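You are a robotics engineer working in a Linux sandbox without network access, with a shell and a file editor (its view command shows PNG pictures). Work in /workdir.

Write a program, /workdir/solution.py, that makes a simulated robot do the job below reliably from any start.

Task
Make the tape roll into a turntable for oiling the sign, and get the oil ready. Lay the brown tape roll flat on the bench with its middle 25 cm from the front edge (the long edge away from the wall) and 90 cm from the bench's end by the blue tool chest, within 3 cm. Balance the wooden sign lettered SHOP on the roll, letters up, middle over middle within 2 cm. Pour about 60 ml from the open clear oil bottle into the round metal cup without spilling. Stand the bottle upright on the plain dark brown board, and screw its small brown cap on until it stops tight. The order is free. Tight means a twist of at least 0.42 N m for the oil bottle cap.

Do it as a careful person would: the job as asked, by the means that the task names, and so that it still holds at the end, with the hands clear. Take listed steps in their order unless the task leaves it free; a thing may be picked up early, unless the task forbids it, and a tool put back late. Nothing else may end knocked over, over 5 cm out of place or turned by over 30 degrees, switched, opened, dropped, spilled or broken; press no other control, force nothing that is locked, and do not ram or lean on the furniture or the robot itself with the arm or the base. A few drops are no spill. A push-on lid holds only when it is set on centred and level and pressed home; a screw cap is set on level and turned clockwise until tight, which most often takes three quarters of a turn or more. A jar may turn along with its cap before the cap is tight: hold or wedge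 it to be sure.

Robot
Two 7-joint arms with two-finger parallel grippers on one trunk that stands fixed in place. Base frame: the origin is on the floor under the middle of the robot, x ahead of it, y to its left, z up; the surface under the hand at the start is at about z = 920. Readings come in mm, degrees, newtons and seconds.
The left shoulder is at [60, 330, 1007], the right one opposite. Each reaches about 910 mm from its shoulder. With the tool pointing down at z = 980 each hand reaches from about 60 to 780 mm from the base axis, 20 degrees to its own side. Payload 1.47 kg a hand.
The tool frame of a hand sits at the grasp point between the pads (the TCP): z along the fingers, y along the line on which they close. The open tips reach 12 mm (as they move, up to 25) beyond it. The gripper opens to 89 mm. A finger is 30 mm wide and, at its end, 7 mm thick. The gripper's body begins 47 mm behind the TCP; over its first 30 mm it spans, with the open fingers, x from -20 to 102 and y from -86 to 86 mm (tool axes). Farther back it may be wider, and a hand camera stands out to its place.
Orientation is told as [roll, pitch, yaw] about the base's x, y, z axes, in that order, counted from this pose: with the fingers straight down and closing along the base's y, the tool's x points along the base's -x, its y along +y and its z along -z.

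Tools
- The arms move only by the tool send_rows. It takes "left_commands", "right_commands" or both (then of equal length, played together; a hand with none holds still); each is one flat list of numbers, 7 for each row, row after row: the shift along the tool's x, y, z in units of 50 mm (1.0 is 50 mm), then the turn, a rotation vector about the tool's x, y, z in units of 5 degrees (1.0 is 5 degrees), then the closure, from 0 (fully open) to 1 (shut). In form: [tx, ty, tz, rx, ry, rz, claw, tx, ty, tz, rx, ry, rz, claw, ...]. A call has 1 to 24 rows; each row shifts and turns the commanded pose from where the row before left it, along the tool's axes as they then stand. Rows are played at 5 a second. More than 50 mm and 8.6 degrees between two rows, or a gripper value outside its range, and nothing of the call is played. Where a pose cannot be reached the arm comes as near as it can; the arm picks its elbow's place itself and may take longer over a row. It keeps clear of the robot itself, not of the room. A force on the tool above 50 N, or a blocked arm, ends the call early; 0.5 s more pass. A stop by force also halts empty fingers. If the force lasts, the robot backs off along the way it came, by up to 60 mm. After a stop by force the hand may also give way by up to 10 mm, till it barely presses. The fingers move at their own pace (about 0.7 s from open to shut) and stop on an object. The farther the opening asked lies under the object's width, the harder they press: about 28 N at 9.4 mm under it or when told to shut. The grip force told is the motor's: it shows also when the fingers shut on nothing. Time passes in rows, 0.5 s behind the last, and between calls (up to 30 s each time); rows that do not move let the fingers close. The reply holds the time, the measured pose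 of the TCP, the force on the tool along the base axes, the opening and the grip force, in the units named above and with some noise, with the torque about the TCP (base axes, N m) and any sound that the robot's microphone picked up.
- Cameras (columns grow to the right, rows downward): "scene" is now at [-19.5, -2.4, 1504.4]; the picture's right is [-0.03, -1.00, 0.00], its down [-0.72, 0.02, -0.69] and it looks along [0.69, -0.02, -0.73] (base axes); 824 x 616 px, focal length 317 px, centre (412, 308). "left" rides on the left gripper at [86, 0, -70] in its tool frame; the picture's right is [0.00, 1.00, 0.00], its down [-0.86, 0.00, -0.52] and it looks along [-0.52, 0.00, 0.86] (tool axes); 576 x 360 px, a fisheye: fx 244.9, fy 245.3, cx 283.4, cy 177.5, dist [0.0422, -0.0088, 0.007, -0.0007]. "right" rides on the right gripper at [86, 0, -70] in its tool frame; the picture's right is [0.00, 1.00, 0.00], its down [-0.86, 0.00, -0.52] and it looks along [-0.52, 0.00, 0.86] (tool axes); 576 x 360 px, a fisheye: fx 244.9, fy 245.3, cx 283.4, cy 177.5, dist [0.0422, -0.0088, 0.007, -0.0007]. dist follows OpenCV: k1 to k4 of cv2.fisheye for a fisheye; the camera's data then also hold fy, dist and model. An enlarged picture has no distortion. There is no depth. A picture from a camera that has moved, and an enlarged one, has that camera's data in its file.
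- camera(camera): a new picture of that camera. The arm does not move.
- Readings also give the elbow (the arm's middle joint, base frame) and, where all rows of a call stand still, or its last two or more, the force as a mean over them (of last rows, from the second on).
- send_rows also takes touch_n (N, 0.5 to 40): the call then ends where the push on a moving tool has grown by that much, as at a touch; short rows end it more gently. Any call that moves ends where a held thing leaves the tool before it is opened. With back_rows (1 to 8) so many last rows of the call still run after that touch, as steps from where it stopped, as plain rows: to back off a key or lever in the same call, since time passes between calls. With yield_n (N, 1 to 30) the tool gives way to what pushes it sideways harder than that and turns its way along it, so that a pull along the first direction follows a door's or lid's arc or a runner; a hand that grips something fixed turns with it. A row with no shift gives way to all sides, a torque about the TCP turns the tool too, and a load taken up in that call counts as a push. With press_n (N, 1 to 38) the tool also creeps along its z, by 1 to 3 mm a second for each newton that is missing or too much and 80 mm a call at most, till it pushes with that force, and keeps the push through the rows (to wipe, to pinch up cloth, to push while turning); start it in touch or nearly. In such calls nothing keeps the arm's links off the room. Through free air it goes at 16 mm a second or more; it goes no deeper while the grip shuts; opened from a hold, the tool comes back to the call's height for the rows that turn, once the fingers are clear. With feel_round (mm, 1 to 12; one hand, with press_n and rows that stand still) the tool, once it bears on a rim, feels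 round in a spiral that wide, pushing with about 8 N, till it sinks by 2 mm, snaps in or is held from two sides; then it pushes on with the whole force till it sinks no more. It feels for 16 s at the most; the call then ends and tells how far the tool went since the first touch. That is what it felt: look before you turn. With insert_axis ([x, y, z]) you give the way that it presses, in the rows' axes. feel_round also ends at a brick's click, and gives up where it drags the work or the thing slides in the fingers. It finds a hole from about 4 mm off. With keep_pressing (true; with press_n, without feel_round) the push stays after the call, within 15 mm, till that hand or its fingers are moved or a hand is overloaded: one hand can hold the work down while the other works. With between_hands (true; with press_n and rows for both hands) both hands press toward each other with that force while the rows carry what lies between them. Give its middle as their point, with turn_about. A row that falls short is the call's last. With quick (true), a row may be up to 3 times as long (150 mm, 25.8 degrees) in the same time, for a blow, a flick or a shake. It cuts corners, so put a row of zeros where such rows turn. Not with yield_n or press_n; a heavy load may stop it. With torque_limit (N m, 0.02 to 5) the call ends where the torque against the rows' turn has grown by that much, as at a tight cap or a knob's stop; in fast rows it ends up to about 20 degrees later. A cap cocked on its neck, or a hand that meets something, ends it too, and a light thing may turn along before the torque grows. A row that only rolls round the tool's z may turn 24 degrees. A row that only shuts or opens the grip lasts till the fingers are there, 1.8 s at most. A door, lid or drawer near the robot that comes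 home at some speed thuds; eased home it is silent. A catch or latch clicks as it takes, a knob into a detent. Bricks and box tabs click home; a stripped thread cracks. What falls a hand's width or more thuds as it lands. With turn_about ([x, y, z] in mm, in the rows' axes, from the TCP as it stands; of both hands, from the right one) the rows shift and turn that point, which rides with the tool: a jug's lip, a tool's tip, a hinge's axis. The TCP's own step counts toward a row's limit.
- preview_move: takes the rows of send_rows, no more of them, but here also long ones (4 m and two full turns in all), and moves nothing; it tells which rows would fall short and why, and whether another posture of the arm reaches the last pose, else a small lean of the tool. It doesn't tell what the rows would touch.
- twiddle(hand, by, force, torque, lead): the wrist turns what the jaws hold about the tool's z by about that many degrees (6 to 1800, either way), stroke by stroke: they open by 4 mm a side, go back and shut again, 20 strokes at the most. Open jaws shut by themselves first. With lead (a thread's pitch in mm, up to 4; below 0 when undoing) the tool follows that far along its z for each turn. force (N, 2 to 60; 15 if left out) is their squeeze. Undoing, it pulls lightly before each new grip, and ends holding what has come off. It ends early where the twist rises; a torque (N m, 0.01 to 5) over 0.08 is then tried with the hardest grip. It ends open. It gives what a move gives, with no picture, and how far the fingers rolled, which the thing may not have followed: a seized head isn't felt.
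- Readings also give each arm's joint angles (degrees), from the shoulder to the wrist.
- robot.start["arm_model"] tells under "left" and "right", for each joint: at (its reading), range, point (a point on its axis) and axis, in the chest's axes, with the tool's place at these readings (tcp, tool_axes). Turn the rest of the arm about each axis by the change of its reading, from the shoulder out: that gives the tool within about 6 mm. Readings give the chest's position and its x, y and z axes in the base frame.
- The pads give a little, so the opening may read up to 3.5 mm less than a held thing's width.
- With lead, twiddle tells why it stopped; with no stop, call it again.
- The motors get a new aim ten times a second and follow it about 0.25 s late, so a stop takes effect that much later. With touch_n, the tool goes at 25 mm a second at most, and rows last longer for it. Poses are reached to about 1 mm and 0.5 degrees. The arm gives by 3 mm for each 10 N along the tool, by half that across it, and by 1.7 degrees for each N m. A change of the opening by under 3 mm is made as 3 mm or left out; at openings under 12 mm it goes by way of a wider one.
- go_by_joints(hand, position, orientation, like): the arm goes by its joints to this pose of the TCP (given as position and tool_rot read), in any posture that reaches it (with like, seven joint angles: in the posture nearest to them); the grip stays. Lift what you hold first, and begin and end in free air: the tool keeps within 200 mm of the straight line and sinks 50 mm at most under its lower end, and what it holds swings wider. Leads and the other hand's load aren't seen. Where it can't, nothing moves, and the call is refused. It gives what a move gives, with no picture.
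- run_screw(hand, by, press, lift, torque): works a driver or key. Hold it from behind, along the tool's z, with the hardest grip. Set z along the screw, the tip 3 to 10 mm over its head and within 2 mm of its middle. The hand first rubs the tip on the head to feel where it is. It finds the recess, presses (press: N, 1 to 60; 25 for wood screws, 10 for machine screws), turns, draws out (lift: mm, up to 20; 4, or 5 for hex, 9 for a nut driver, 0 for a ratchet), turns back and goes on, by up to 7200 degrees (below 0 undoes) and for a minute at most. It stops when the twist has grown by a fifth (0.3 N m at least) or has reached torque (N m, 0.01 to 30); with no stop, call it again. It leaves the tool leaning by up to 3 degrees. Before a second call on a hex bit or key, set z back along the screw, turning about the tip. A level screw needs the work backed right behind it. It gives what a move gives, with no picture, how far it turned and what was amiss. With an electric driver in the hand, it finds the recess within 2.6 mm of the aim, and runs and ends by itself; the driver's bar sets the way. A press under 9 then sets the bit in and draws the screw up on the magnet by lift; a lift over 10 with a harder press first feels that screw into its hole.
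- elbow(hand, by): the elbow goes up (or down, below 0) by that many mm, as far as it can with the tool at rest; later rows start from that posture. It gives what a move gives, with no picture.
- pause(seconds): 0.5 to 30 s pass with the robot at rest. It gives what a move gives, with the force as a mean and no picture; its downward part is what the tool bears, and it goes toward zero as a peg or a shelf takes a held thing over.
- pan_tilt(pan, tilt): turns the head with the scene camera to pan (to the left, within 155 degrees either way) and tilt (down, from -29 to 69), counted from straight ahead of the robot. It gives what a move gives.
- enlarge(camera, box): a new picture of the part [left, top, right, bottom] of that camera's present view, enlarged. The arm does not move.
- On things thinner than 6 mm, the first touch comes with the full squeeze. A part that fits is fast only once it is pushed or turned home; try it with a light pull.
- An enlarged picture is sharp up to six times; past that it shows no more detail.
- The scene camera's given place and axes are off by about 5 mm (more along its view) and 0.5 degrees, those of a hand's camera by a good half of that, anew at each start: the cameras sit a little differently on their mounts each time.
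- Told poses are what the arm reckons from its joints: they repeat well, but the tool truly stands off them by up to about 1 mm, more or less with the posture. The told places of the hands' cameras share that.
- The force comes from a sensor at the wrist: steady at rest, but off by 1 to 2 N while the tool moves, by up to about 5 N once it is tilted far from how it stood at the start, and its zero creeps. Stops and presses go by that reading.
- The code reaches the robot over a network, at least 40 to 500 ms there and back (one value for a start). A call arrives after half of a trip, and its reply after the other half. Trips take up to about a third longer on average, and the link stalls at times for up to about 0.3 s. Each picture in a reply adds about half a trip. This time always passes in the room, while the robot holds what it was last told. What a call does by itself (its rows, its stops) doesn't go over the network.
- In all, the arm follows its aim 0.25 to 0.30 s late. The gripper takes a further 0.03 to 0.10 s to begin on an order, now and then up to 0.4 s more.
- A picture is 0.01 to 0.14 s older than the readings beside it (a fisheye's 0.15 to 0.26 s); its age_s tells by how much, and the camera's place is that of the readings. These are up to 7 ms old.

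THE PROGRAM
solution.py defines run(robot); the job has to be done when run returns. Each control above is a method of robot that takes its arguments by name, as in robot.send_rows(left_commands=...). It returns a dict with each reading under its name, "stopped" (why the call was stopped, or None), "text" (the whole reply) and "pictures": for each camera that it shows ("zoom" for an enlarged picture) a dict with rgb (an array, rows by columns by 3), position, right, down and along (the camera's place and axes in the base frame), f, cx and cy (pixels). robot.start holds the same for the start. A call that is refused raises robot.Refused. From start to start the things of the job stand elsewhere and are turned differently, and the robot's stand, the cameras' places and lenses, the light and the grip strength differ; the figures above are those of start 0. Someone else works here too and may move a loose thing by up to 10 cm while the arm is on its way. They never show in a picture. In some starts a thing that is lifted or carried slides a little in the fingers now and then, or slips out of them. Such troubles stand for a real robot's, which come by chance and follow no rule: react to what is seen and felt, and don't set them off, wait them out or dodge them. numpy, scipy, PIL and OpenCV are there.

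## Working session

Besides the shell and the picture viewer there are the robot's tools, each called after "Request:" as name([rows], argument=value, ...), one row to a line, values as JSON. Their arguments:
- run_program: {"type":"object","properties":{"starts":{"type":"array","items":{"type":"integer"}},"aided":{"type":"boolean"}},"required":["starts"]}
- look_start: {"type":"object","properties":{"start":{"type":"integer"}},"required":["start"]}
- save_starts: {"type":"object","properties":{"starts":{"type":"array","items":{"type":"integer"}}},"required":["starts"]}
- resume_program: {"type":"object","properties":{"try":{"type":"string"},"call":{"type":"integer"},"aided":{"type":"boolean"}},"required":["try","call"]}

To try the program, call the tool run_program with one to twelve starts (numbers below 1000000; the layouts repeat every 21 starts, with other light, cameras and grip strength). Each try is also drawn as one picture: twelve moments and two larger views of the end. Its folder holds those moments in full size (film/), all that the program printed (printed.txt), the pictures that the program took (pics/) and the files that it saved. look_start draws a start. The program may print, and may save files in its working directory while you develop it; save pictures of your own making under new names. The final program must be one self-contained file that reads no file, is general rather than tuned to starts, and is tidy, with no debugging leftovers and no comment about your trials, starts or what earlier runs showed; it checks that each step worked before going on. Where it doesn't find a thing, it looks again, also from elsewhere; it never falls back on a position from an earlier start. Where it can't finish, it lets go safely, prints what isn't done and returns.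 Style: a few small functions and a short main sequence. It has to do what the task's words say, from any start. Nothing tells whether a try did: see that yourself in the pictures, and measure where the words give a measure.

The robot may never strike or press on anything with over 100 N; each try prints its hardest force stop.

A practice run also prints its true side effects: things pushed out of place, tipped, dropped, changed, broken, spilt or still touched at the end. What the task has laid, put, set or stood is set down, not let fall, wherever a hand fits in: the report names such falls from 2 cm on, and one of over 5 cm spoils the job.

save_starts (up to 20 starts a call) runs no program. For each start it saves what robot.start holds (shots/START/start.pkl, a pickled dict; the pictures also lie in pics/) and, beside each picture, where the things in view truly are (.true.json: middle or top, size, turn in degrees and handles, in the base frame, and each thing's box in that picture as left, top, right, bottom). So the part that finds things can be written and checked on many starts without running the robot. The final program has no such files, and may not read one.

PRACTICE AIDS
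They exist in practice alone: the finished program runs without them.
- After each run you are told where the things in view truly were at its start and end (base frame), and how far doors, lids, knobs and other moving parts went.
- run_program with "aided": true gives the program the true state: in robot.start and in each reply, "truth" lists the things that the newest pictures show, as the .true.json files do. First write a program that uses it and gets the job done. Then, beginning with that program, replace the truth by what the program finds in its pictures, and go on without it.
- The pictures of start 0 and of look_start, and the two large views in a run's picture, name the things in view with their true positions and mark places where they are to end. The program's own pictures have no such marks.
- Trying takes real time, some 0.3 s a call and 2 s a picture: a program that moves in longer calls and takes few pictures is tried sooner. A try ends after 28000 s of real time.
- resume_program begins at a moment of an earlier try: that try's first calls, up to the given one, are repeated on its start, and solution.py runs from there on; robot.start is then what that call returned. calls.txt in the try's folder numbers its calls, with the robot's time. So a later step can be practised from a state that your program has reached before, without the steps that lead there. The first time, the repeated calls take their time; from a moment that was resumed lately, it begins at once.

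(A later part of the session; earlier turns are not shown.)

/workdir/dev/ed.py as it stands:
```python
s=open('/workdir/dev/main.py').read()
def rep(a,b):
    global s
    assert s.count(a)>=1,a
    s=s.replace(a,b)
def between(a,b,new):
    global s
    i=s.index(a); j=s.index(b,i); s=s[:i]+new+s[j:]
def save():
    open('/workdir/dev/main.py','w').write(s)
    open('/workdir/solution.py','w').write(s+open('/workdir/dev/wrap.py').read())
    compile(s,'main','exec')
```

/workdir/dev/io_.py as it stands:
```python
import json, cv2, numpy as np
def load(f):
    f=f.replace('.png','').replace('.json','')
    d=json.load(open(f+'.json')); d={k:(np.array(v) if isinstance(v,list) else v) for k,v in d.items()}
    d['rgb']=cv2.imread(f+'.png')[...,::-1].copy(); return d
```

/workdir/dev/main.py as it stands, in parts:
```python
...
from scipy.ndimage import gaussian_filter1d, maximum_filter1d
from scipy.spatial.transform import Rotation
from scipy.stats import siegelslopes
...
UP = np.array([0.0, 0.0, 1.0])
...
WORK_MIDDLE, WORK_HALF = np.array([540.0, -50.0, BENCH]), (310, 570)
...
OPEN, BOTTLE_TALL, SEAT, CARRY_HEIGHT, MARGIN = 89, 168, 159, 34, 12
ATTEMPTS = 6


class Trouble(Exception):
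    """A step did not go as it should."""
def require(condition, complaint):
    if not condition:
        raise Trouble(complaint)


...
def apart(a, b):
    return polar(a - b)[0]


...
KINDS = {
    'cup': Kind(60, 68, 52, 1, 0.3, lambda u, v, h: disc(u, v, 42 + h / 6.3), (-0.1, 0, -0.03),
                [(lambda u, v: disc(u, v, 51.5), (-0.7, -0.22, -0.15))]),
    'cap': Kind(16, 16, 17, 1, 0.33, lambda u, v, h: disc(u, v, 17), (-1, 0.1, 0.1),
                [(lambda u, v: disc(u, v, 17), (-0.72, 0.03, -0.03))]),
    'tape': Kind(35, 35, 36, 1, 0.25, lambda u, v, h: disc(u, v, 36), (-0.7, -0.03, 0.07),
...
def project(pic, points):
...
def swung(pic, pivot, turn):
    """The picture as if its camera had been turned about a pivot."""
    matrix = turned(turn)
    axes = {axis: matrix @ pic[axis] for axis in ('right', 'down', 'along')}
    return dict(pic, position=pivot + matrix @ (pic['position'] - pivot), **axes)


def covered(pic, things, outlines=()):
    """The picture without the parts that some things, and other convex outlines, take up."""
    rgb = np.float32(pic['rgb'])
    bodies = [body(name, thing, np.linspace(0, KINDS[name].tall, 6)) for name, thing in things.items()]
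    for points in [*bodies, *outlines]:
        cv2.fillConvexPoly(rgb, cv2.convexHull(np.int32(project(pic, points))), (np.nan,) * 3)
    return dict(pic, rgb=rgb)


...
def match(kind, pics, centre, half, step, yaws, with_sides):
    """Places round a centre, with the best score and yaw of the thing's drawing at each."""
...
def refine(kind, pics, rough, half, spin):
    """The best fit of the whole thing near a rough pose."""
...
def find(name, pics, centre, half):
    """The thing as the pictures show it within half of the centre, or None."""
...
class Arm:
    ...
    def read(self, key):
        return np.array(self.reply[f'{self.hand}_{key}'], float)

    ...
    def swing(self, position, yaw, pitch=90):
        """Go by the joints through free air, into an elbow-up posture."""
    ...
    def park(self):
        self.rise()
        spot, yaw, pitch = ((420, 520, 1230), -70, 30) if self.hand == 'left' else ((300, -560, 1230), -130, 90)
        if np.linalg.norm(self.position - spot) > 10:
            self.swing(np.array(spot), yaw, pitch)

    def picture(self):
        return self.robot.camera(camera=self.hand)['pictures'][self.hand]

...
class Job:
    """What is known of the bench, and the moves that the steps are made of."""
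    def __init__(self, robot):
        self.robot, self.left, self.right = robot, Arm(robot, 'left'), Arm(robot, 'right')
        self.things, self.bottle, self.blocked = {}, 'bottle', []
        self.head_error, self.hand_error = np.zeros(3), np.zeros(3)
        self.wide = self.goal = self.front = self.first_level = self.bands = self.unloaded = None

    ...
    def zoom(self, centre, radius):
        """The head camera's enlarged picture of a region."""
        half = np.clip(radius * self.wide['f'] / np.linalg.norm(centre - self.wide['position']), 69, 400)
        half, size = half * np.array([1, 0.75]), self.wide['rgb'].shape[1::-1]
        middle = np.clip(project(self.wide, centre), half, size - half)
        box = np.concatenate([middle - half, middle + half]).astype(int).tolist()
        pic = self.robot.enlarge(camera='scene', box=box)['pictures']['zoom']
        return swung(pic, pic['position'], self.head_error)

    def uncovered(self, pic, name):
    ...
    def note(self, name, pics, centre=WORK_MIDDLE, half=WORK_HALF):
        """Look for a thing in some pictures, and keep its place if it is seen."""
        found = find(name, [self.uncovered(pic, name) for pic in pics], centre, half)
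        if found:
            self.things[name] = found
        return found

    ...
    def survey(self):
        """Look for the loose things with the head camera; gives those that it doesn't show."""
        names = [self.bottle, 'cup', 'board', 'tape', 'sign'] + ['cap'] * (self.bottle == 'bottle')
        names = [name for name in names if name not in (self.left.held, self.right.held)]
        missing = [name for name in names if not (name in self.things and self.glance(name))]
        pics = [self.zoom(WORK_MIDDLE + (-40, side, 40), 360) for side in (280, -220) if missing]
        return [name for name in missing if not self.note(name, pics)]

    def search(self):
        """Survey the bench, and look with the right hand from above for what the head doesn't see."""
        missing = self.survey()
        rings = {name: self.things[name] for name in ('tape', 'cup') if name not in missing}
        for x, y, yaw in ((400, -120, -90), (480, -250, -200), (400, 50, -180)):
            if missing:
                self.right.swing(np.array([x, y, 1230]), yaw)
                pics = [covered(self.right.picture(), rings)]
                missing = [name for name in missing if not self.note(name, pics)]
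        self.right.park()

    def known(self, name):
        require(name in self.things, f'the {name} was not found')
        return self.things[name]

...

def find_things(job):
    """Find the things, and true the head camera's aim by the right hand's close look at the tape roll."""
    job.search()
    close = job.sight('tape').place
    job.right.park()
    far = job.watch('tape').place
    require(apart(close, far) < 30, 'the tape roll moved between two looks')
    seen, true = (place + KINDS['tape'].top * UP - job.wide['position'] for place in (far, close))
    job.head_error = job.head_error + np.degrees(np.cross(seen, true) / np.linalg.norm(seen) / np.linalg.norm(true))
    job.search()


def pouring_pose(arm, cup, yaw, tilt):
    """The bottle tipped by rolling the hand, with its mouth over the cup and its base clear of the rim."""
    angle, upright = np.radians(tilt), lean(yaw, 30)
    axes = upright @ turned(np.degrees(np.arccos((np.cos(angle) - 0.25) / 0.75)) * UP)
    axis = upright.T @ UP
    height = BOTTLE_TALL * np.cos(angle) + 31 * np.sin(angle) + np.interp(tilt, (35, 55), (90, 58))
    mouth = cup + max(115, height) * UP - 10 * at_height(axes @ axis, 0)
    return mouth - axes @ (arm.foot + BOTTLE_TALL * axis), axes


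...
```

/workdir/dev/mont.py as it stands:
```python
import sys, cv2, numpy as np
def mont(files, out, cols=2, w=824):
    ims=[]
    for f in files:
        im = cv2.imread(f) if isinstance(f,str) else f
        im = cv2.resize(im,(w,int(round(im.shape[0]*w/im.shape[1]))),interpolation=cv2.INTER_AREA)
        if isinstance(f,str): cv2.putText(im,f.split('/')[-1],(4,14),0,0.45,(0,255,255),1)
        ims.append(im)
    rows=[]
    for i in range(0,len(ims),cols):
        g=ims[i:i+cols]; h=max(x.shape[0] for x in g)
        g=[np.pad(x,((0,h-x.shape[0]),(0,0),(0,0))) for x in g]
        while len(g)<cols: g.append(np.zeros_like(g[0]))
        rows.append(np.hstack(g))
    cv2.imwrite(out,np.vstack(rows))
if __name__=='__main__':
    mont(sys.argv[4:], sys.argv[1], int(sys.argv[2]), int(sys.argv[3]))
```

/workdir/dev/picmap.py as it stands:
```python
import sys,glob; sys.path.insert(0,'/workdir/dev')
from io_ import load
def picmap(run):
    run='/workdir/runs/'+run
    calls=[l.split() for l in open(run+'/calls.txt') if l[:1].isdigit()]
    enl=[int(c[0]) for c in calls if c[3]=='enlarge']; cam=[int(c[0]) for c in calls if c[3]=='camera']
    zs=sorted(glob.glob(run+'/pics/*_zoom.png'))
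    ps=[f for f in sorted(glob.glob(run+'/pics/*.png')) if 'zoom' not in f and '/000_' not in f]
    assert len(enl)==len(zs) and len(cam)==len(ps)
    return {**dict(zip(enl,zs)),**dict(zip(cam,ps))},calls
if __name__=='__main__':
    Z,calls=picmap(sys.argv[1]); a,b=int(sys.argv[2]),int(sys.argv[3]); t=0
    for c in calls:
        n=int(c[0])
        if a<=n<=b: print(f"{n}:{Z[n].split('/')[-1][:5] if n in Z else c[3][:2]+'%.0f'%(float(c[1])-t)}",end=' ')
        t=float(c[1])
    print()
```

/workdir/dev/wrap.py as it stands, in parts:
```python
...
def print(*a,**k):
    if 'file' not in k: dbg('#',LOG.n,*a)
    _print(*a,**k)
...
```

View /tmp/m.png

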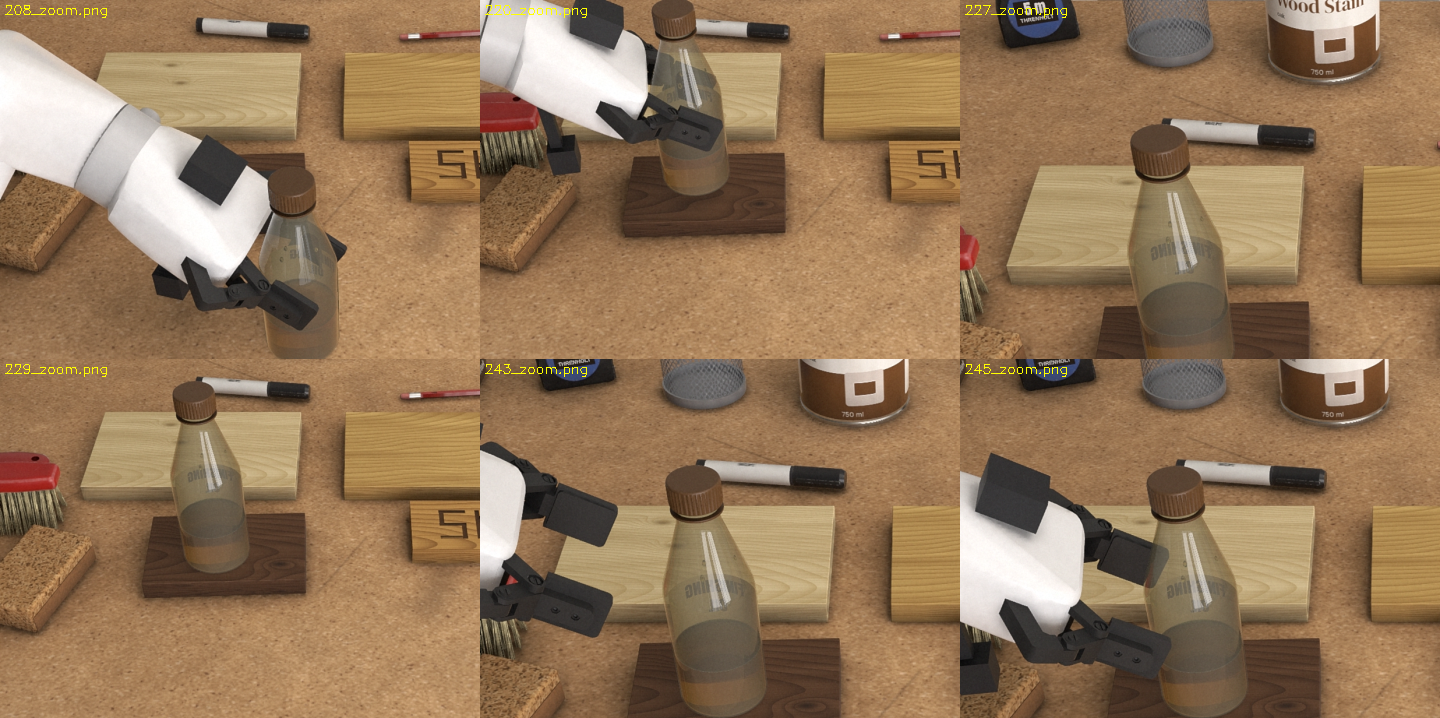

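```bash
cd /workdir; python - <<'E'
import re,glob,numpy as np
rows=[]; seen=set()
for f in sorted(glob.glob('runs/01[5-9]*/debug.txt')+glob.glob('runs/0[23]*/debug.txt')):
    st=f.split('start')[1].split('/')[0]
    L=open(f).read().split('\n'); last={}; first={}; hand={}
    done=False; cb=[]
    for l in L:
        m=re.match(r'\s+F (\d+) (.*?) (head|hand) \[.*?err \[(.*?)\]',l)
        if m:
            e=np.array(m.group(4).split(),float)
            if m.group(3)=='head' and not done: last[m.group(2)]=e; first.setdefault(m.group(2),e)
            if m.group(3)=='head' and m.group(2)=='capped bottle': cb.append(e)
            if m.group(3)=='hand' and m.group(2)=='tape' and not done: hand=e
        if 'find_things done' in l: done=True
    if st in seen or 'bottle' not in last or not cb: continue
    seen.add(st); rows.append(np.r_[int(st),first['bottle'],last['bottle'],last['board'],last['cup'],last['sign'],cb[-1],hand])
R=np.array(rows); np.set_printoptions(precision=0,suppress=True,linewidth=200)
print('start raw-bottle bottle board cup sign capped handtape'); print(R.round().astype(int)); np.set_printoptions(precision=1); print(np.sqrt((R**2).mean(0)))
E
```

```text
start raw-bottle bottle board cup sign capped handtape
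[[ 21  -5   4   1  -6   5  -7   4 -10   8  -8  -1  -7   4  -4]
 [ 28  -8   4   1   2   4   2   2   3   5   2   1   2   4   2]
 [ 30  -6  -7  -6  -6  -2  -1   0  -6   0   1  -7  -2   2   1]
 [ 33 -13  -1  -3  -1  -1   0   0   0  -1   1  -5   0  -1   1]
 [ 34   2   4   0   0   1  -1   4   2  -1   0   0  -1  -1   0]
 [ 35  -2  -1   0   1   7   2   5   3   7  -2   8   2   3   0]
 [ 36  11   0   2  -2   6  -1   7   1   3  -4   6  -2   0  -2]
 [ 37  -6   4  -6   2  -7   0  -4   1  -4   1  -8   1  -4   1]
 [ 38  -8   2   0   1   2   0   0   0   4  -1  -1   1   3   0]
 [ 39  -2   2  -2   1   2   2  -1   0   4  -2   0   1   2  -1]
 [ 42 -19   6   4   0   5   2   3   3   7  -2   3   1   2   1]
 [ 43  -7   2  -1   0   2   1   0   4   4  -1   2   1   1  -1]
 [ 44  -2  -4   1   0   4   2   4   1   5   2   2   1   3   2]
 [ 45  -6   3  -3   1   0   1   1   0   0   0  -3   0  -1   2]
 [ 46   1  -3  -2  -4  -7  -4  -2  -8  -4   0 -11  -3  -1   0]
 [ 48 -11  -3   1  -2   5  -3   3  -7   8   0  -1  -2   6   0]
 [ 49   3   5   0   0   1  -2   0   2   2  -4   2  -1   0  -4]
 [ 50  -4   0  -3   0  -1  -2  -1  -1   1   0  -3  -2  -1   0]
 [ 51 -11   2  -8  -1  -4   2  -3   0  -2   3  -9   2  -2   5]
 [ 52  -5  -2  -3   0  -2   2  -2  -2   2   5  -7   1   2   3]
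 [ 53  -4   2  -1   6   3   8  -1   8   6   4   6   8   2   2]
 [ 54  -4  -1  -1   1   3   3   3   3   4   2   3   4   2   1]
 [ 58  -6  -2  -8  -2  -6  -3  -1  -3  -4   0 -12  -5  -1   0]
 [  0   2   1  -6   3  -3   2  -2  -1  -2   5  -7   1   0   3]
 [  1  -7   4   0   1   2   0   3   0   3  -1   0   0   1   1]
 [ 11   3  -2   0  -3  -2   0   1  -3  -1   2  -6  -2   2   2]
 [ 12   7   4   1   3   0   0   2   1   2  -2   1   1   0   1]
 [  2  -6  -7   0  -5  -2  -5  -1  -8   2   0  -6  -6   1  -2]
 [  6 -12   3  -1   1   6   1   3   1   9  -1   3   1   3   0]
 [  7   4   1   3  -4   4  -6   6  -3   2  -7   3  -5   1  -5]
 [  8  10  -3  -8   0   0  -2   1  -3  -4   3   1   0   0   2]
 [  9  -2  -6   1   3   2   2   2   5   2   0   3   2  -1   1]
 [ 13  -3  -8   0   1   3   1   4   4   2  -1   3   0   0   1]
 [ 15  -2   6   1   2   5   3   5   3   4   0   4   2   1   2]
 [ 16  -1   2  -1   0   1   0   0   1   1  -2   2   0  -2   0]
 [ 17   0  -3   4   0   4   2   3   3   7  -1   5   1   4  -1]
 [ 18 -11  -6  -6   4  -4   8  -7   7  -1   8  -5   7  -1   6]
 [ 56  11   0   6   6   6   4   9   8   3   0  10   3   1   3]
 [  3  -5  -1  -2   2   0   4  -1   5   2   0   1   3  -1   1]
 [  4  -2  -1   0  -1   0   0   4   1  -4   2  -3  -1  -1   2]]
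[34.4  7.1  3.6  3.5  2.7  3.7  3.1  3.4  4.1  4.1  2.9  5.1  3.   2.2  2.1]
```

```bash
cd /workdir/dev; python picmap.py 033_start74 1 36; python - <<'E'
from main import *; from picmap import *
Z,_=picmap('033_start74')
T={'tape':(353,-252),'sign':(708,-142),'bottle':(374,188),'cup':(395,363),'board':(674,131),'cap':(400,-10)}
ns=[n for n in sorted(Z) if n<14 and 'scene' not in Z[n]]; print([(n,Z[n][-12:]) for n in ns])
for name,c in T.items():
    c=np.array([*c,920.]); out=[]
    for pics in ([Z[n] for n in ns if 'zoom' in Z[n]],[Z[ns[0]]],[Z[ns[1]]]):
        f=find(name,[load(p) for p in pics],c,60); out.append(f and ((f.place-c)[:2].round(1).tolist(),round(float(f.score),2)))
    print(name,out)
E
```

```text
1:pa1 2:002_s 3:go4 4:go4 5:006_l 6:007_r 7:go5 8:go3 9:011_z 10:012_z 11:go16 12:se2 13:016_r 14:se2 15:018_r 16:se3 17:go2 18:023_z 19:024_z 20:025_z 21:026_z 22:028_z 23:029_z 24:030_z 25:031_z 26:033_z 27:go4 28:se6 29:se3 30:039_z 31:se6 32:042_z 33:se4 34:044_z 35:se5 36:048_l 
[(5, '006_left.png'), (6, '07_right.png'), (9, '011_zoom.png'), (10, '012_zoom.png'), (13, '16_right.png')]
tape [([-11.9, 16.0], 0.4), None, ([2.5, 0.5], 0.5)]
sign [([-26.1, 16.0], 0.41), None, None]
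bottle [([-17.3, -1.0], 0.28), None, ([-2.4, 2.4], 0.28)]
cup [([-15.7, -2.6], 0.44), ([5.7, 2.3], 0.36), ([-4.7, 7.5], 0.33)]
board [([-26.9, 7.0], 0.41), None, None]
cap [([-14.0, 8.4], 0.48), None, ([-0.1, 1.5], 0.55)]
```

```bash
cd /workdir/dev; cat > collect.py <<'E'

def run(robot):
    job = Job(robot)
    robot.pan_tilt(pan=0, tilt=48)
    job.wide = robot.camera(camera='scene')['pictures']['scene']
    job.left.park(); job.right.park()
    [job.zoom(WORK_MIDDLE + (-40, side, 40), 360) for side in (280, -220)]
    for x, y, yaw in ((400, -120, -90), (480, -250, -200), (400, 50, -180), (500, -50, -20), (520, 0, -90), (550, -150, -260)):
        job.right.swing(np.array([x, y, 1230]), yaw); job.right.picture()
    job.right.park()
    for x, y, yaw in ((550, 200, -90), (520, 100, 90)):
        job.left.swing(np.array([x, y, 1230]), yaw); job.left.picture()
E
cat main.py collect.py > ../solution.py
```

```text
(no output)
```

Request:
run_program(starts=[74,21,48,56,18,46,51,71], aided=true)

```text
start 74: the program ran to its end; ended at 49 s after 23 calls; force stops 0; side effects: none; picture: runs/034_start74/film.png
truly, at the start (base frame, mm): tape roll middle [353.0, -252.0, 937.0], turned 173.0 degrees; bench wing top top [770.0, 180.0, 920.0], turned -90.0 degrees; engraved shop sign middle [708.0, -142.0, 929.0], turned -90.0 degrees; finishing oil bottle middle [374.0, 188.0, 1004.0], turned 46.0 degrees; oil cup middle [395.0, 363.0, 950.0], turned -120.0 degrees; walnut blank middle [674.0, 131.0, 929.0], turned -88.0 degrees; oil bottle cap middle [400.0, -10.0, 928.0], turned -90.0 degrees
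truly, at the end (base frame, mm): tape roll middle [353.0, -252.0, 937.0], turned 173.0 degrees; bench wing top top [770.0, 180.0, 920.0], turned -90.0 degrees; engraved shop sign middle [708.0, -142.0, 929.0], turned -90.0 degrees; finishing oil bottle middle [374.0, 188.0, 1004.0], turned 46.0 degrees; oil cup middle [395.0, 363.0, 950.0], turned -120.0 degrees; walnut blank middle [674.0, 131.0, 929.0], turned -88.0 degrees; oil bottle cap middle [400.0, -10.0, 928.0], turned -90.0 degrees; sanding block middle [635.0, 305.0, 935.0], turned -18.0 degrees; sponge middle [625.0, 415.0, 936.0]; maple plaque middle [840.0, 180.0, 929.0], turned -90.0 degrees

start 21: the program ran to its end; ended at 45 s after 23 calls; force stops 0; side effects: none; picture: runs/034_start21/film.png
truly, at the start (base frame, mm): tape roll middle [371.0, -196.0, 937.0], turned 95.0 degrees; bench wing top top [820.0, 130.0, 920.0], turned -90.0 degrees; engraved shop sign middle [751.0, -344.0, 929.0], turned -90.0 degrees; finishing oil bottle middle [692.0, -133.0, 1004.0], turned 15.0 degrees; oil cup middle [482.0, 329.0, 950.0], turned 3.0 degrees; walnut blank middle [675.0, 54.0, 929.0], turned 4.0 degrees; oil bottle cap middle [450.0, -60.0, 928.0], turned -90.0 degrees; sanding block middle [685.0, 255.0, 935.0], turned -18.0 degrees
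truly, at the end (base frame, mm): tape roll middle [371.0, -196.0, 937.0], turned 95.0 degrees; bench wing top top [820.0, 130.0, 920.0], turned -90.0 degrees; engraved shop sign middle [751.0, -344.0, 929.0], turned -90.0 degrees; finishing oil bottle middle [692.0, -133.0, 1004.0], turned 15.0 degrees; oil cup middle [482.0, 329.0, 950.0], turned 3.0 degrees; walnut blank middle [675.0, 54.0, 929.0], turned 4.0 degrees; oil bottle cap middle [450.0, -60.0, 928.0], turned -90.0 degrees; sanding block middle [685.0, 255.0, 935.0], turned -18.0 degrees; sponge middle [675.0, 365.0, 936.0]; bench brush middle [785.0, 390.0, 959.0], turned -88.0 degrees

start 48: the program ran to its end; ended at 40 s after 23 calls; force stops 0; side effects: none; picture: runs/034_start48/film.png
truly, at the start (base frame, mm): tape roll middle [489.0, -270.0, 937.0], turned 6.0 degrees; bench wing top top [770.0, 130.0, 920.0], turned -90.0 degrees; engraved shop sign middle [714.0, -183.0, 929.0], turned -90.0 degrees; finishing oil bottle middle [437.0, 31.0, 1004.0], turned -77.0 degrees; oil cup middle [476.0, 374.0, 950.0], turned -110.0 degrees; walnut blank middle [612.0, 70.0, 929.0], turned 141.0 degrees; oil bottle cap middle [400.0, -60.0, 928.0], turned -90.0 degrees; sanding block middle [635.0, 255.0, 935.0], turned -18.0 degrees
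truly, at the end (base frame, mm): tape roll middle [489.0, -270.0, 937.0], turned 6.0 degrees; bench wing top top [770.0, 130.0, 920.0], turned -90.0 degrees; engraved shop sign middle [714.0, -183.0, 929.0], turned -90.0 degrees; finishing oil bottle middle [437.0, 31.0, 1004.0], turned -77.0 degrees; oil cup middle [476.0, 374.0, 950.0], turned -110.0 degrees; walnut blank middle [612.0, 70.0, 929.0], turned 141.0 degrees; sanding block middle [635.0, 255.0, 935.0], turned -18.0 degrees; oil bottle cap middle [400.0, -60.0, 928.0], turned -90.0 degrees; sponge middle [625.0, 365.0, 936.0]; bench brush middle [735.0, 390.0, 959.0], turned -88.0 degrees; maple plaque middle [840.0, 130.0, 929.0], turned -90.0 degrees

start 56: the program ran to its end; ended at 39 s after 23 calls; force stops 0; side effects: none; picture: runs/034_start56/film.png
truly, at the start (base frame, mm): tape roll middle [468.0, -228.0, 937.0], turned 174.0 degrees; bench wing top top [820.0, 130.0, 920.0], turned -90.0 degrees; engraved shop sign middle [657.0, -399.0, 929.0], turned -90.0 degrees; finishing oil bottle middle [369.0, 167.0, 1004.0], turned 100.0 degrees; oil cup middle [534.0, 220.0, 950.0], turned -53.0 degrees; walnut blank middle [690.0, 29.0, 929.0], turned -119.0 degrees; oil bottle cap middle [450.0, -60.0, 928.0], turned -90.0 degrees; sanding block middle [685.0, 255.0, 935.0], turned -18.0 degrees
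truly, at the end (base frame, mm): tape roll middle [468.0, -228.0, 937.0], turned 174.0 degrees; bench wing top top [820.0, 130.0, 920.0], turned -90.0 degrees; engraved shop sign middle [657.0, -399.0, 929.0], turned -90.0 degrees; finishing oil bottle middle [369.0, 167.0, 1004.0], turned 100.0 degrees; oil cup middle [534.0, 220.0, 950.0], turned -53.0 degrees; walnut blank middle [690.0, 29.0, 929.0], turned -119.0 degrees; oil bottle cap middle [450.0, -60.0, 928.0], turned -90.0 degrees; sanding block middle [685.0, 255.0, 935.0], turned -18.0 degrees; sponge middle [675.0, 365.0, 936.0]; bench brush middle [785.0, 390.0, 959.0], turned -88.0 degrees

start 18: the program ran to its end; ended at 38 s after 23 calls; force stops 0; side effects: none; picture: runs/034_start18/film.png
truly, at the start (base frame, mm): tape roll middle [375.0, -434.0, 937.0], turned -179.0 degrees; bench wing top top [770.0, 80.0, 920.0], turned -90.0 degrees; engraved shop sign middle [564.0, -390.0, 929.0], turned -90.0 degrees; finishing oil bottle middle [383.0, 116.0, 1004.0], turned 7.0 degrees; oil cup middle [419.0, 342.0, 950.0], turned 101.0 degrees; walnut blank middle [617.0, -21.0, 929.0], turned -138.0 degrees; oil bottle cap middle [400.0, -110.0, 928.0], turned -90.0 degrees; sanding block middle [635.0, 205.0, 935.0], turned -18.0 degrees; sponge middle [625.0, 315.0, 936.0]
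truly, at the end (base frame, mm): tape roll middle [375.0, -434.0, 937.0], turned -179.0 degrees; bench wing top top [770.0, 80.0, 920.0], turned -90.0 degrees; engraved shop sign middle [564.0, -390.0, 929.0], turned -90.0 degrees; finishing oil bottle middle [383.0, 116.0, 1004.0], turned 7.0 degrees; oil cup middle [419.0, 342.0, 950.0], turned 101.0 degrees; walnut blank middle [617.0, -21.0, 929.0], turned -138.0 degrees; sanding block middle [635.0, 205.0, 935.0], turned -18.0 degrees; sponge middle [625.0, 315.0, 936.0]; oil bottle cap middle [400.0, -110.0, 928.0], turned -90.0 degrees; bench brush middle [735.0, 340.0, 959.0], turned -88.0 degrees; rubber stamp middle [600.0, 425.0, 959.0], turned -78.0 degrees; maple plaque middle [840.0, 80.0, 929.0], turned -90.0 degrees

start 46: the program ran to its end; ended at 39 s after 23 calls; force stops 0; side effects: none; picture: runs/034_start46/film.png
truly, at the start (base frame, mm): tape roll middle [363.0, -207.0, 937.0], turned -96.0 degrees; bench wing top top [720.0, 130.0, 920.0], turned -90.0 degrees; engraved shop sign middle [579.0, -316.0, 929.0], turned -90.0 degrees; finishing oil bottle middle [301.0, 66.0, 1004.0], turned -18.0 degrees; oil cup middle [430.0, 237.0, 950.0], turned -133.0 degrees; walnut blank middle [593.0, -8.0, 929.0], turned -175.0 degrees; oil bottle cap middle [350.0, -60.0, 928.0], turned -90.0 degrees; sanding block middle [585.0, 255.0, 935.0], turned -18.0 degrees
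truly, at the end (base frame, mm): tape roll middle [363.0, -207.0, 937.0], turned -96.0 degrees; bench wing top top [720.0, 130.0, 920.0], turned -90.0 degrees; engraved shop sign middle [579.0, -316.0, 929.0], turned -90.0 degrees; finishing oil bottle middle [301.0, 66.0, 1004.0], turned -18.0 degrees; oil cup middle [430.0, 237.0, 950.0], turned -133.0 degrees; walnut blank middle [593.0, -8.0, 929.0], turned -175.0 degrees; sanding block middle [585.0, 255.0, 935.0], turned -18.0 degrees; oil bottle cap middle [350.0, -60.0, 928.0], turned -90.0 degrees; bench brush middle [685.0, 390.0, 959.0], turned -88.0 degrees; sponge middle [575.0, 365.0, 936.0]; maple plaque middle [790.0, 130.0, 929.0], turned -90.0 degrees

start 51: the program ran to its end; ended at 40 s after 23 calls; force stops 0; side effects: none; picture: runs/034_start51/film.png
truly, at the start (base frame, mm): tape roll middle [401.0, -223.0, 937.0], turned -179.0 degrees; bench wing top top [820.0, 130.0, 920.0], turned -90.0 degrees; engraved shop sign middle [734.0, -154.0, 929.0], turned -90.0 degrees; finishing oil bottle middle [550.0, 252.0, 1004.0], turned 145.0 degrees; oil cup middle [409.0, 332.0, 950.0], turned -8.0 degrees; walnut blank middle [721.0, 70.0, 929.0], turned 13.0 degrees; oil bottle cap middle [450.0, -60.0, 928.0], turned -90.0 degrees
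truly, at the end (base frame, mm): tape roll middle [401.0, -223.0, 937.0], turned -179.0 degrees; bench wing top top [820.0, 130.0, 920.0], turned -90.0 degrees; engraved shop sign middle [734.0, -154.0, 929.0], turned -90.0 degrees; finishing oil bottle middle [550.0, 252.0, 1004.0], turned 145.0 degrees; oil cup middle [409.0, 332.0, 950.0], turned -8.0 degrees; walnut blank middle [721.0, 70.0, 929.0], turned 13.0 degrees; oil bottle cap middle [450.0, -60.0, 928.0], turned -90.0 degrees; sanding block middle [685.0, 255.0, 935.0], turned -18.0 degrees; sponge middle [675.0, 365.0, 936.0]; bench brush middle [785.0, 390.0, 959.0], turned -88.0 degrees

start 71: the program ran to its end; ended at 50 s after 23 calls; force stops 0; side effects: none; picture: runs/034_start71/film.png
truly, at the start (base frame, mm): tape roll middle [320.0, -171.0, 937.0], turned 179.0 degrees; bench wing top top [770.0, 130.0, 920.0], turned -90.0 degrees; engraved shop sign middle [532.0, -314.0, 929.0], turned -90.0 degrees; finishing oil bottle middle [658.0, -54.0, 1004.0], turned 65.0 degrees; oil cup middle [486.0, 392.0, 950.0], turned 30.0 degrees; walnut blank middle [460.0, 158.0, 929.0], turned 129.0 degrees; oil bottle cap middle [400.0, -60.0, 928.0], turned -90.0 degrees; sanding block middle [635.0, 255.0, 935.0], turned -18.0 degrees; sponge middle [625.0, 365.0, 936.0]
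truly, at the end (base frame, mm): tape roll middle [320.0, -171.0, 937.0], turned 179.0 degrees; bench wing top top [770.0, 130.0, 920.0], turned -90.0 degrees; engraved shop sign middle [532.0, -314.0, 929.0], turned -90.0 degrees; finishing oil bottle middle [658.0, -54.0, 1004.0], turned 65.0 degrees; oil cup middle [486.0, 392.0, 950.0], turned 30.0 degrees; walnut blank middle [460.0, 158.0, 929.0], turned 129.0 degrees; sanding block middle [635.0, 255.0, 935.0], turned -18.0 degrees; oil bottle cap middle [400.0, -60.0, 928.0], turned -90.0 degrees; sponge middle [625.0, 365.0, 936.0]; bench brush middle [735.0, 390.0, 959.0], turned -88.0 degrees; maple plaque middle [840.0, 130.0, 929.0], turned -90.0 degrees
```

```bash
cd /workdir/dev; cat > cal1.py <<'E'
import sys,glob,pickle; sys.path.insert(0,'/workdir/dev')
from main import *; from picmap import *
from multiprocessing import Pool
cv2.setNumThreads(1)
N=['tape','sign','bottle','cup','board','cap']
T={74:[(353,-252),(708,-142),(374,188),(395,363),(674,131),(400,-10)],21:[(371,-196),(751,-344),(692,-133),(482,329),(675,54),(450,-60)],
48:[(489,-270),(714,-183),(437,31),(476,374),(612,70),(400,-60)],56:[(468,-228),(657,-399),(369,167),(534,220),(690,29),(450,-60)],
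18:[(375,-434),(564,-390),(383,116),(419,342),(617,-21),(400,-110)],46:[(363,-207),(579,-316),(301,66),(430,237),(593,-8),(350,-60)],
51:[(401,-223),(734,-154),(550,252),(409,332),(721,70),(450,-60)],71:[(320,-171),(532,-314),(658,-54),(486,392),(460,158),(400,-60)]}
def one(st):
    Z,_=picmap(f'034_start{st}'); fs=[Z[n] for n in sorted(Z)]; wide=load(fs[0]); zs=[load(f) for f in fs[1:3]]; hs=[load(f) for f in fs[3:]]
    true={n:np.array([*c,920.]) for n,c in zip(N,T[st])}
    head={n:find(n,zs,true[n],60) for n in N}
    hand=[{n:head[n] and find(n,[p],head[n].place,50) for n in N} for p in hs]
    wide.pop('rgb')
    return st,wide,true,head,hand,[p['position'] for p in hs]
if __name__=='__main__':
    with Pool() as P: D=P.map(one,list(T))
    pickle.dump(D,open('/tmp/cal.pkl','wb'))
    for v in range(8):
        print('view',v,' '.join('%s:%d/%.1f'%(n,len(e),np.sqrt(np.mean(np.square(e))) if e else 0) for n in N for e in [[apart(d[4][v][n].place,d[2][n]) for d in D if d[4][v][n]]]))
    print(sorted([(round(apart(h[n].place,d[2][n])),d[0],v,n,round(float(h[n].score),2)) for d in D for v,h in enumerate(d[4]) for n in N if h[n]])[-12:])
E
time python cal1.py
```

```text
view 0 tape:8/5.3 sign:7/6.5 bottle:2/6.7 cup:0/0.0 board:5/6.0 cap:8/4.5
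view 1 tape:8/4.2 sign:3/2.9 bottle:6/7.6 cup:2/5.7 board:8/5.9 cap:8/4.9
view 2 tape:8/5.4 sign:2/4.8 bottle:6/3.2 cup:8/5.7 board:1/4.8 cap:8/4.1
view 3 tape:8/5.0 sign:7/5.9 bottle:4/6.4 cup:3/6.8 board:8/5.0 cap:7/3.7
view 4 tape:5/6.4 sign:6/5.8 bottle:5/4.3 cup:0/0.0 board:8/4.9 cap:8/4.5
view 5 tape:7/4.1 sign:3/5.4 bottle:7/6.2 cup:1/2.2 board:8/5.5 cap:8/4.6
view 6 tape:7/7.9 sign:2/6.5 bottle:8/5.3 cup:6/4.4 board:8/5.1 cap:6/5.1
view 7 tape:0/0.0 sign:0/0.0 bottle:6/3.7 cup:8/4.6 board:8/3.4 cap:2/2.8
[(9, 51, 4, 'sign', 0.33), (9, 71, 1, 'board', 0.47), (9, 71, 2, 'cup', 0.39), (10, 21, 3, 'cup', 0.36), (10, 51, 0, 'sign', 0.4), (10, 51, 2, 'tape', 0.43), (10, 51, 3, 'bottle', 0.29), (10, 74, 6, 'tape', 0.38), (11, 18, 6, 'tape', 0.33), (11, 48, 5, 'bottle', 0.34), (11, 71, 1, 'bottle', 0.31), (12, 48, 1, 'bottle', 0.34)]
real	9m39.664s
user	17m26.350s
sys	0m17.478s
```

```bash
cd /workdir/dev; cat > cal2.py <<'E'
import sys,pickle; sys.path.insert(0,'/workdir/dev')
from main import *
from scipy.optimize import least_squares
D=pickle.load(open('/tmp/cal.pkl','rb')); N=['tape','sign','bottle','cup','board','cap']
def mounted(pic,e): return dict(swung(pic,pic['position'],e[:3]),position=pic['position']+e[3:])
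def fit(wide,pairs,px=1.2,st=8):
    far,close=np.array(pairs).swapaxes(0,1); pix=project(wide,far)
    return least_squares(lambda e:np.append((project(mounted(wide,e),close)-pix)/px,e/(.5,.5,.5,st,st,st)),np.zeros(6)).x
def back(pic,pix,z):
    d=pic['along']+pic['right']*(pix[0]-pic['cx'])/pic['f']+pic['down']*(pix[1]-pic['cy'])/pic['f']; return pic['position']+d*(z-pic['position'][2])/d[2]
top=lambda n,p:p+KINDS[n].top*UP
TE={}
for st,wide,true,head,hand,pos in D:
    e=TE[st]=fit(wide,[(top(n,head[n].place),top(n,true[n])) for n in N],0.3,12); print(st,e.round(1),'along',round(e[3:]@wide['along'],1))
for views,names in (((0,1,2),N),((0,1,2),[n for n in N if n!='sign']),((0,1,2,3),N),((1,2,3),[n for n in N if n!='sign']),((0,2,3,5),[n for n in N if n!='sign']),((0,1,2,3,5),[n for n in N if n!='sign']),((0,1,2,7),[n for n in N if n!='sign']),((1,3,6,7),[n for n in N if n!='sign']),(range(8),N)):
    E=[]
    for st,wide,true,head,hand,pos in D:
        pairs=[(top(n,head[n].place),top(n,hand[v][n].place)) for v in views for n in names if hand[v][n]]
        e=fit(wide,pairs); cam=mounted(wide,e); tc=mounted(wide,TE[st])
        row=[apart(back(cam,project(wide,top(n,head[n].place)),920+KINDS[n].top),true[n]) for n in N]
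        P=true['board']+190*UP; row.append(apart(back(cam,project(tc,P),P[2]),P)); E.append(row)
    E=np.array(E); print(tuple(views),len(names),'rms',np.sqrt((E**2).mean(0)).round(1),'max',E.max(0).round(0))
E
python cal2.py
```

```text
74 [-0.5 -0.4 -0.6 -3.1  1.6 15.1] along -13.2
21 [-0.2  0.2  0.  -4.9 -0.5  8.6] along -9.7
48 [ 0.  -0.1  0.1 -4.1  0.7 12.2] along -11.8
56 [-0.   0.5  0.5  2.6  0.4 -6.2] along 6.3
18 [ 0.2 -0.2 -0.1  6.8  5.1  0.2] along 4.4
46 [ 0.1  0.3  0.1 -5.5  0.4  9.8] along -11.0
51 [ 0.2  0.1  0.1  0.7 -9.4  7.6] along -5.2
71 [ 0.1  0.2  0.   1.6 -2.2  2.4] along -0.7
(0, 1, 2) 6 rms [3.1 4.1 4.2 5.7 4.3 3.3 4.6] max [ 6.  8.  8. 10.  6.  5.  7.]
(0, 1, 2) 5 rms [3.  4.1 4.  5.7 4.4 3.4 4.5] max [ 5.  8.  6. 10.  7.  5.  7.]
(0, 1, 2, 3) 6 rms [2.6 4.  3.5 4.9 3.7 2.1 4.5] max [4. 7. 7. 9. 6. 3. 6.]
(1, 2, 3) 5 rms [2.  2.6 3.  4.8 3.4 1.9 4. ] max [3. 4. 5. 9. 5. 3. 6.]
(0, 2, 3, 5) 5 rms [2.4 3.2 2.7 4.8 3.3 1.4 4.1] max [4. 5. 6. 9. 5. 2. 5.]
(0, 1, 2, 3, 5) 5 rms [1.8 2.6 3.2 5.2 3.4 1.9 4.1] max [2. 5. 6. 9. 6. 3. 6.]
(0, 1, 2, 7) 5 rms [3.  3.6 3.3 4.4 3.4 3.1 3.8] max [5. 8. 6. 8. 6. 5. 6.]
(1, 3, 6, 7) 5 rms [2.3 2.1 2.5 3.4 2.1 1.9 2.3] max [4. 3. 5. 5. 3. 3. 4.]
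(0, 1, 2, 3, 4, 5, 6, 7) 6 rms [2.3 2.8 2.7 3.6 2.5 1.9 2.9] max [4. 5. 6. 7. 4. 3. 5.]
```

```bash
cd /workdir/dev; python - <<'E'
from ed import *
rep("from scipy.spatial.transform","from scipy.optimize import least_squares\nfrom scipy.spatial.transform")
rep("ATTEMPTS = 6\n","""ATTEMPTS = 6
# Where each hand looks down on the bench from: x, y and yaw
VIEWPOINTS = {'right': ((480, -250, -200), (500, -50, -20)), 'left': ((550, 200, -90), (520, 100, 90))}
""")
rep('''def covered(pic, things, outlines=()):''','''def remounted(pic, error):
    """The picture with its camera turned and shifted by the two halves of an error."""
    return dict(swung(pic, pic['position'], error[:3]), position=pic['position'] + error[3:])


def mounting_error(pic, seen, true):
    """The likeliest error of a camera that sees points in one place which truly are in another."""
    def misfit(error):
        pixels = project(remounted(pic, error), true) - project(pic, seen)
        return np.append(pixels, error / (0.5, 0.5, 0.5, 8, 8, 8))

    return least_squares(misfit, np.zeros(6), loss='soft_l1', f_scale=2).x


def covered(pic, things, outlines=()):''')
rep("self.head_error, self.hand_error = np.zeros(3), np.zeros(3)","self.head_error, self.hand_error = np.zeros(6), np.zeros(3)")
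rep("""        pic = self.robot.enlarge(camera='scene', box=box)['pictures']['zoom']
        return swung(pic, pic['position'], self.head_error)
""","""        return remounted(self.robot.enlarge(camera='scene', box=box)['pictures']['zoom'], self.head_error)

    def views(self):
        \"\"\"The empty hands' pictures of the bench from above.\"\"\"
        pics = []
        for arm in (self.right, self.left):
            for x, y, yaw in VIEWPOINTS[arm.hand]:
                arm.swing(np.array([x, y, 1230]), yaw)
                pics.append(arm.picture())
            arm.park()
        return pics
""")
between("    def search(self):","    def known(self",'''    def search(self):
        """Survey the bench, and look with the hands for what the head doesn't see."""
        missing = self.survey()
        rings = {name: self.things[name] for name in ('tape', 'cup') if name not in missing}
        for pic in self.views() if missing else []:
            missing = [name for name in missing if not self.note(name, [covered(pic, rings)])]

''')
between("def find_things(job):","def pouring_pose",'''def find_things(job):
    """Find the things, and true the head camera by where the hands' cameras see them."""
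    job.head_error, job.things, pairs = np.zeros(6), {}, []
    job.survey()
    for pic in job.views():
        for name, far in job.things.items():
            close = name != 'sign' and find(name, [pic], far.place, 50)
            if close:
                pairs.append(np.array([far.place, close.place]) + KINDS[name].top * UP)
    require(len(pairs) > 4, 'the hands do not see what the head sees')
    job.head_error = mounting_error(job.wide, *np.swapaxes(pairs, 0, 1))
    job.search()


''')
save()
E
python - <<'E'
import sys,pickle; sys.path.insert(0,'/workdir/dev')
from main import *
D=pickle.load(open('/tmp/cal.pkl','rb')); N=['tape','sign','bottle','cup','board','cap']
def back(pic,pix,z):
    d=pic['along']+pic['right']*(pix[0]-pic['cx'])/pic['f']+pic['down']*(pix[1]-pic['cy'])/pic['f']; return pic['position']+d*(z-pic['position'][2])/d[2]
top=lambda n,p:p+KINDS[n].top*UP
for st,wide,true,head,hand,pos in D:
    pairs=[(top(n,head[n].place),top(n,hand[v][n].place)) for v in (1,3,6,7) for n in N if hand[v][n] and n!='sign']
    cam=remounted(wide,mounting_error(wide,*np.swapaxes(pairs,0,1)))
    print(st,len(pairs),[round(apart(back(cam,project(wide,top(n,head[n].place)),920+KINDS[n].top),true[n])) for n in N])
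E
grep -n twiddle ../runs/033_start7[56]/calls.txt; python picmap.py 033_start75 200 250;  python picmap.py 033_start76 160 185
```

```text
74 16 [2, 1, 1, 3, 2, 2]
21 14 [3, 3, 2, 2, 2, 2]
48 14 [4, 4, 1, 5, 2, 3]
56 17 [3, 3, 1, 1, 2, 1]
18 16 [3, 3, 3, 4, 2, 3]
46 15 [2, 1, 2, 3, 1, 2]
51 16 [2, 3, 3, 1, 1, 1]
71 13 [2, 1, 4, 5, 3, 2]
../runs/033_start75/calls.txt:167:167 220.3 s twiddle
../runs/033_start76/calls.txt:223:223 354.9 s twiddle
200:230_z 201:231_z 202:232_z 203:se3 204:go2 205:se2 206:236_r 207:se2 208:238_r 209:se2 210:240_r 211:se1 212:se1 213:se2 214:245_r 215:se3 216:se1 217:go2 218:se1 219:250_z 220:251_z 221:253_z 222:254_z 223:255_z 224:256_z 225:257_z 226:258_z 227:259_z 228:260_z 229:se3 230:go2 231:se2 232:265_r 233:se2 234:se1 235:se2 236:269_r 237:se3 238:se1 239:go3 240:se1 241:274_z 242:275_z 243:277_z 244:278_z 245:279_z 246:280_z 247:281_z 248:282_z 249:283_z 250:284_z 
160:se2 161:187_r 162:se2 163:go1 164:se2 165:se1 166:se2 167:194_r 168:se1 169:se3 170:se1 171:se1 172:se1 173:se1 174:se1 175:se1 176:se1 177:se1 178:se1 179:se1 180:se1 181:se1 182:se1 183:se3 184:se1 185:se1 
```

```bash
cd /workdir/dev; python picmap.py 033_start76 183 224; python picmap.py 033_start75 250 305; cd ../runs/033_start75/pics; python /workdir/dev/mont.py /tmp/m.png 3 480 240_right.png 245_right.png 265_right.png 269_right.png 250_zoom.png 255_zoom.png; cd /workdir/dev; python - <<'E'
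from main import *; from io_ import load
R='/workdir/runs/033_start75/pics/'
for a,b in ((240,245),(265,269)):
    t=find('tape',[load(R+f'{a}_right.png')],np.array([421,-229,920.]),120); print(t[:3],refine(KINDS['tape'],[load(R+f'{b}_right.png')],t,40,4.5)[:3],refine(KINDS['tape'],[load(R+f'{b}_right.png')],t,8,4.5)[:3])
E
```

```text
183:se3 184:se1 185:se1 186:se2 187:se18 188:se2 189:se1 190:se2 191:se1 192:go3 193:pa2 194:se1 195:se1 196:se3 197:se1 198:go2 199:230_z 200:231_z 201:232_z 202:233_z 203:234_z 204:235_z 205:go6 206:se6 207:se2 208:240_z 209:se7 210:242_z 211:se5 212:245_z 213:se5 214:247_l 215:se2 216:go3 217:se1 218:251_r 219:se3 220:253_r 221:se2 222:se2 223:tw26 224:se1 
250:284_z 251:se4 252:go2 253:se2 254:289_r 255:se2 256:se1 257:se2 258:293_r 259:se2 260:se1 261:go3 262:se1 263:298_z 264:299_z 265:301_z 266:302_z 267:303_z 268:304_z 269:305_z 270:306_z 271:307_z 272:308_z 273:se4 274:go2 275:se2 276:313_r 277:se1 278:se1 279:se2 280:317_r 281:se2 282:se1 283:go3 284:se1 285:322_z 286:323_z 287:324_z 288:325_z 289:326_z 290:327_z 291:329_z 292:330_z 293:331_z 294:332_z 295:se3 296:go2 297:se2 298:336_r 299:se2 300:se1 301:se2 302:340_r 303:se2 304:se1 305:se2 
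(array([ 419.73497061, -228.74020199,  920.        ]), np.float64(-4.5), np.float32(0.3023764)) (array([ 406.64238237, -244.40065254,  920.        ]), np.float64(-9.0), np.float32(0.2011333)) (array([ 419.1221934 , -233.75066022,  920.        ]), np.float64(-9.0), np.float32(0.16732456))
(array([ 420.12334654, -229.20580632,  920.        ]), np.float64(-4.5), np.float32(0.30431017)) (array([ 407.32466786, -243.52072358,  920.        ]), np.float64(-9.0), np.float32(0.20224325)) (array([ 418.94795346, -231.31446393,  920.        ]), np.float64(-9.0), np.float32(0.17083575))
```

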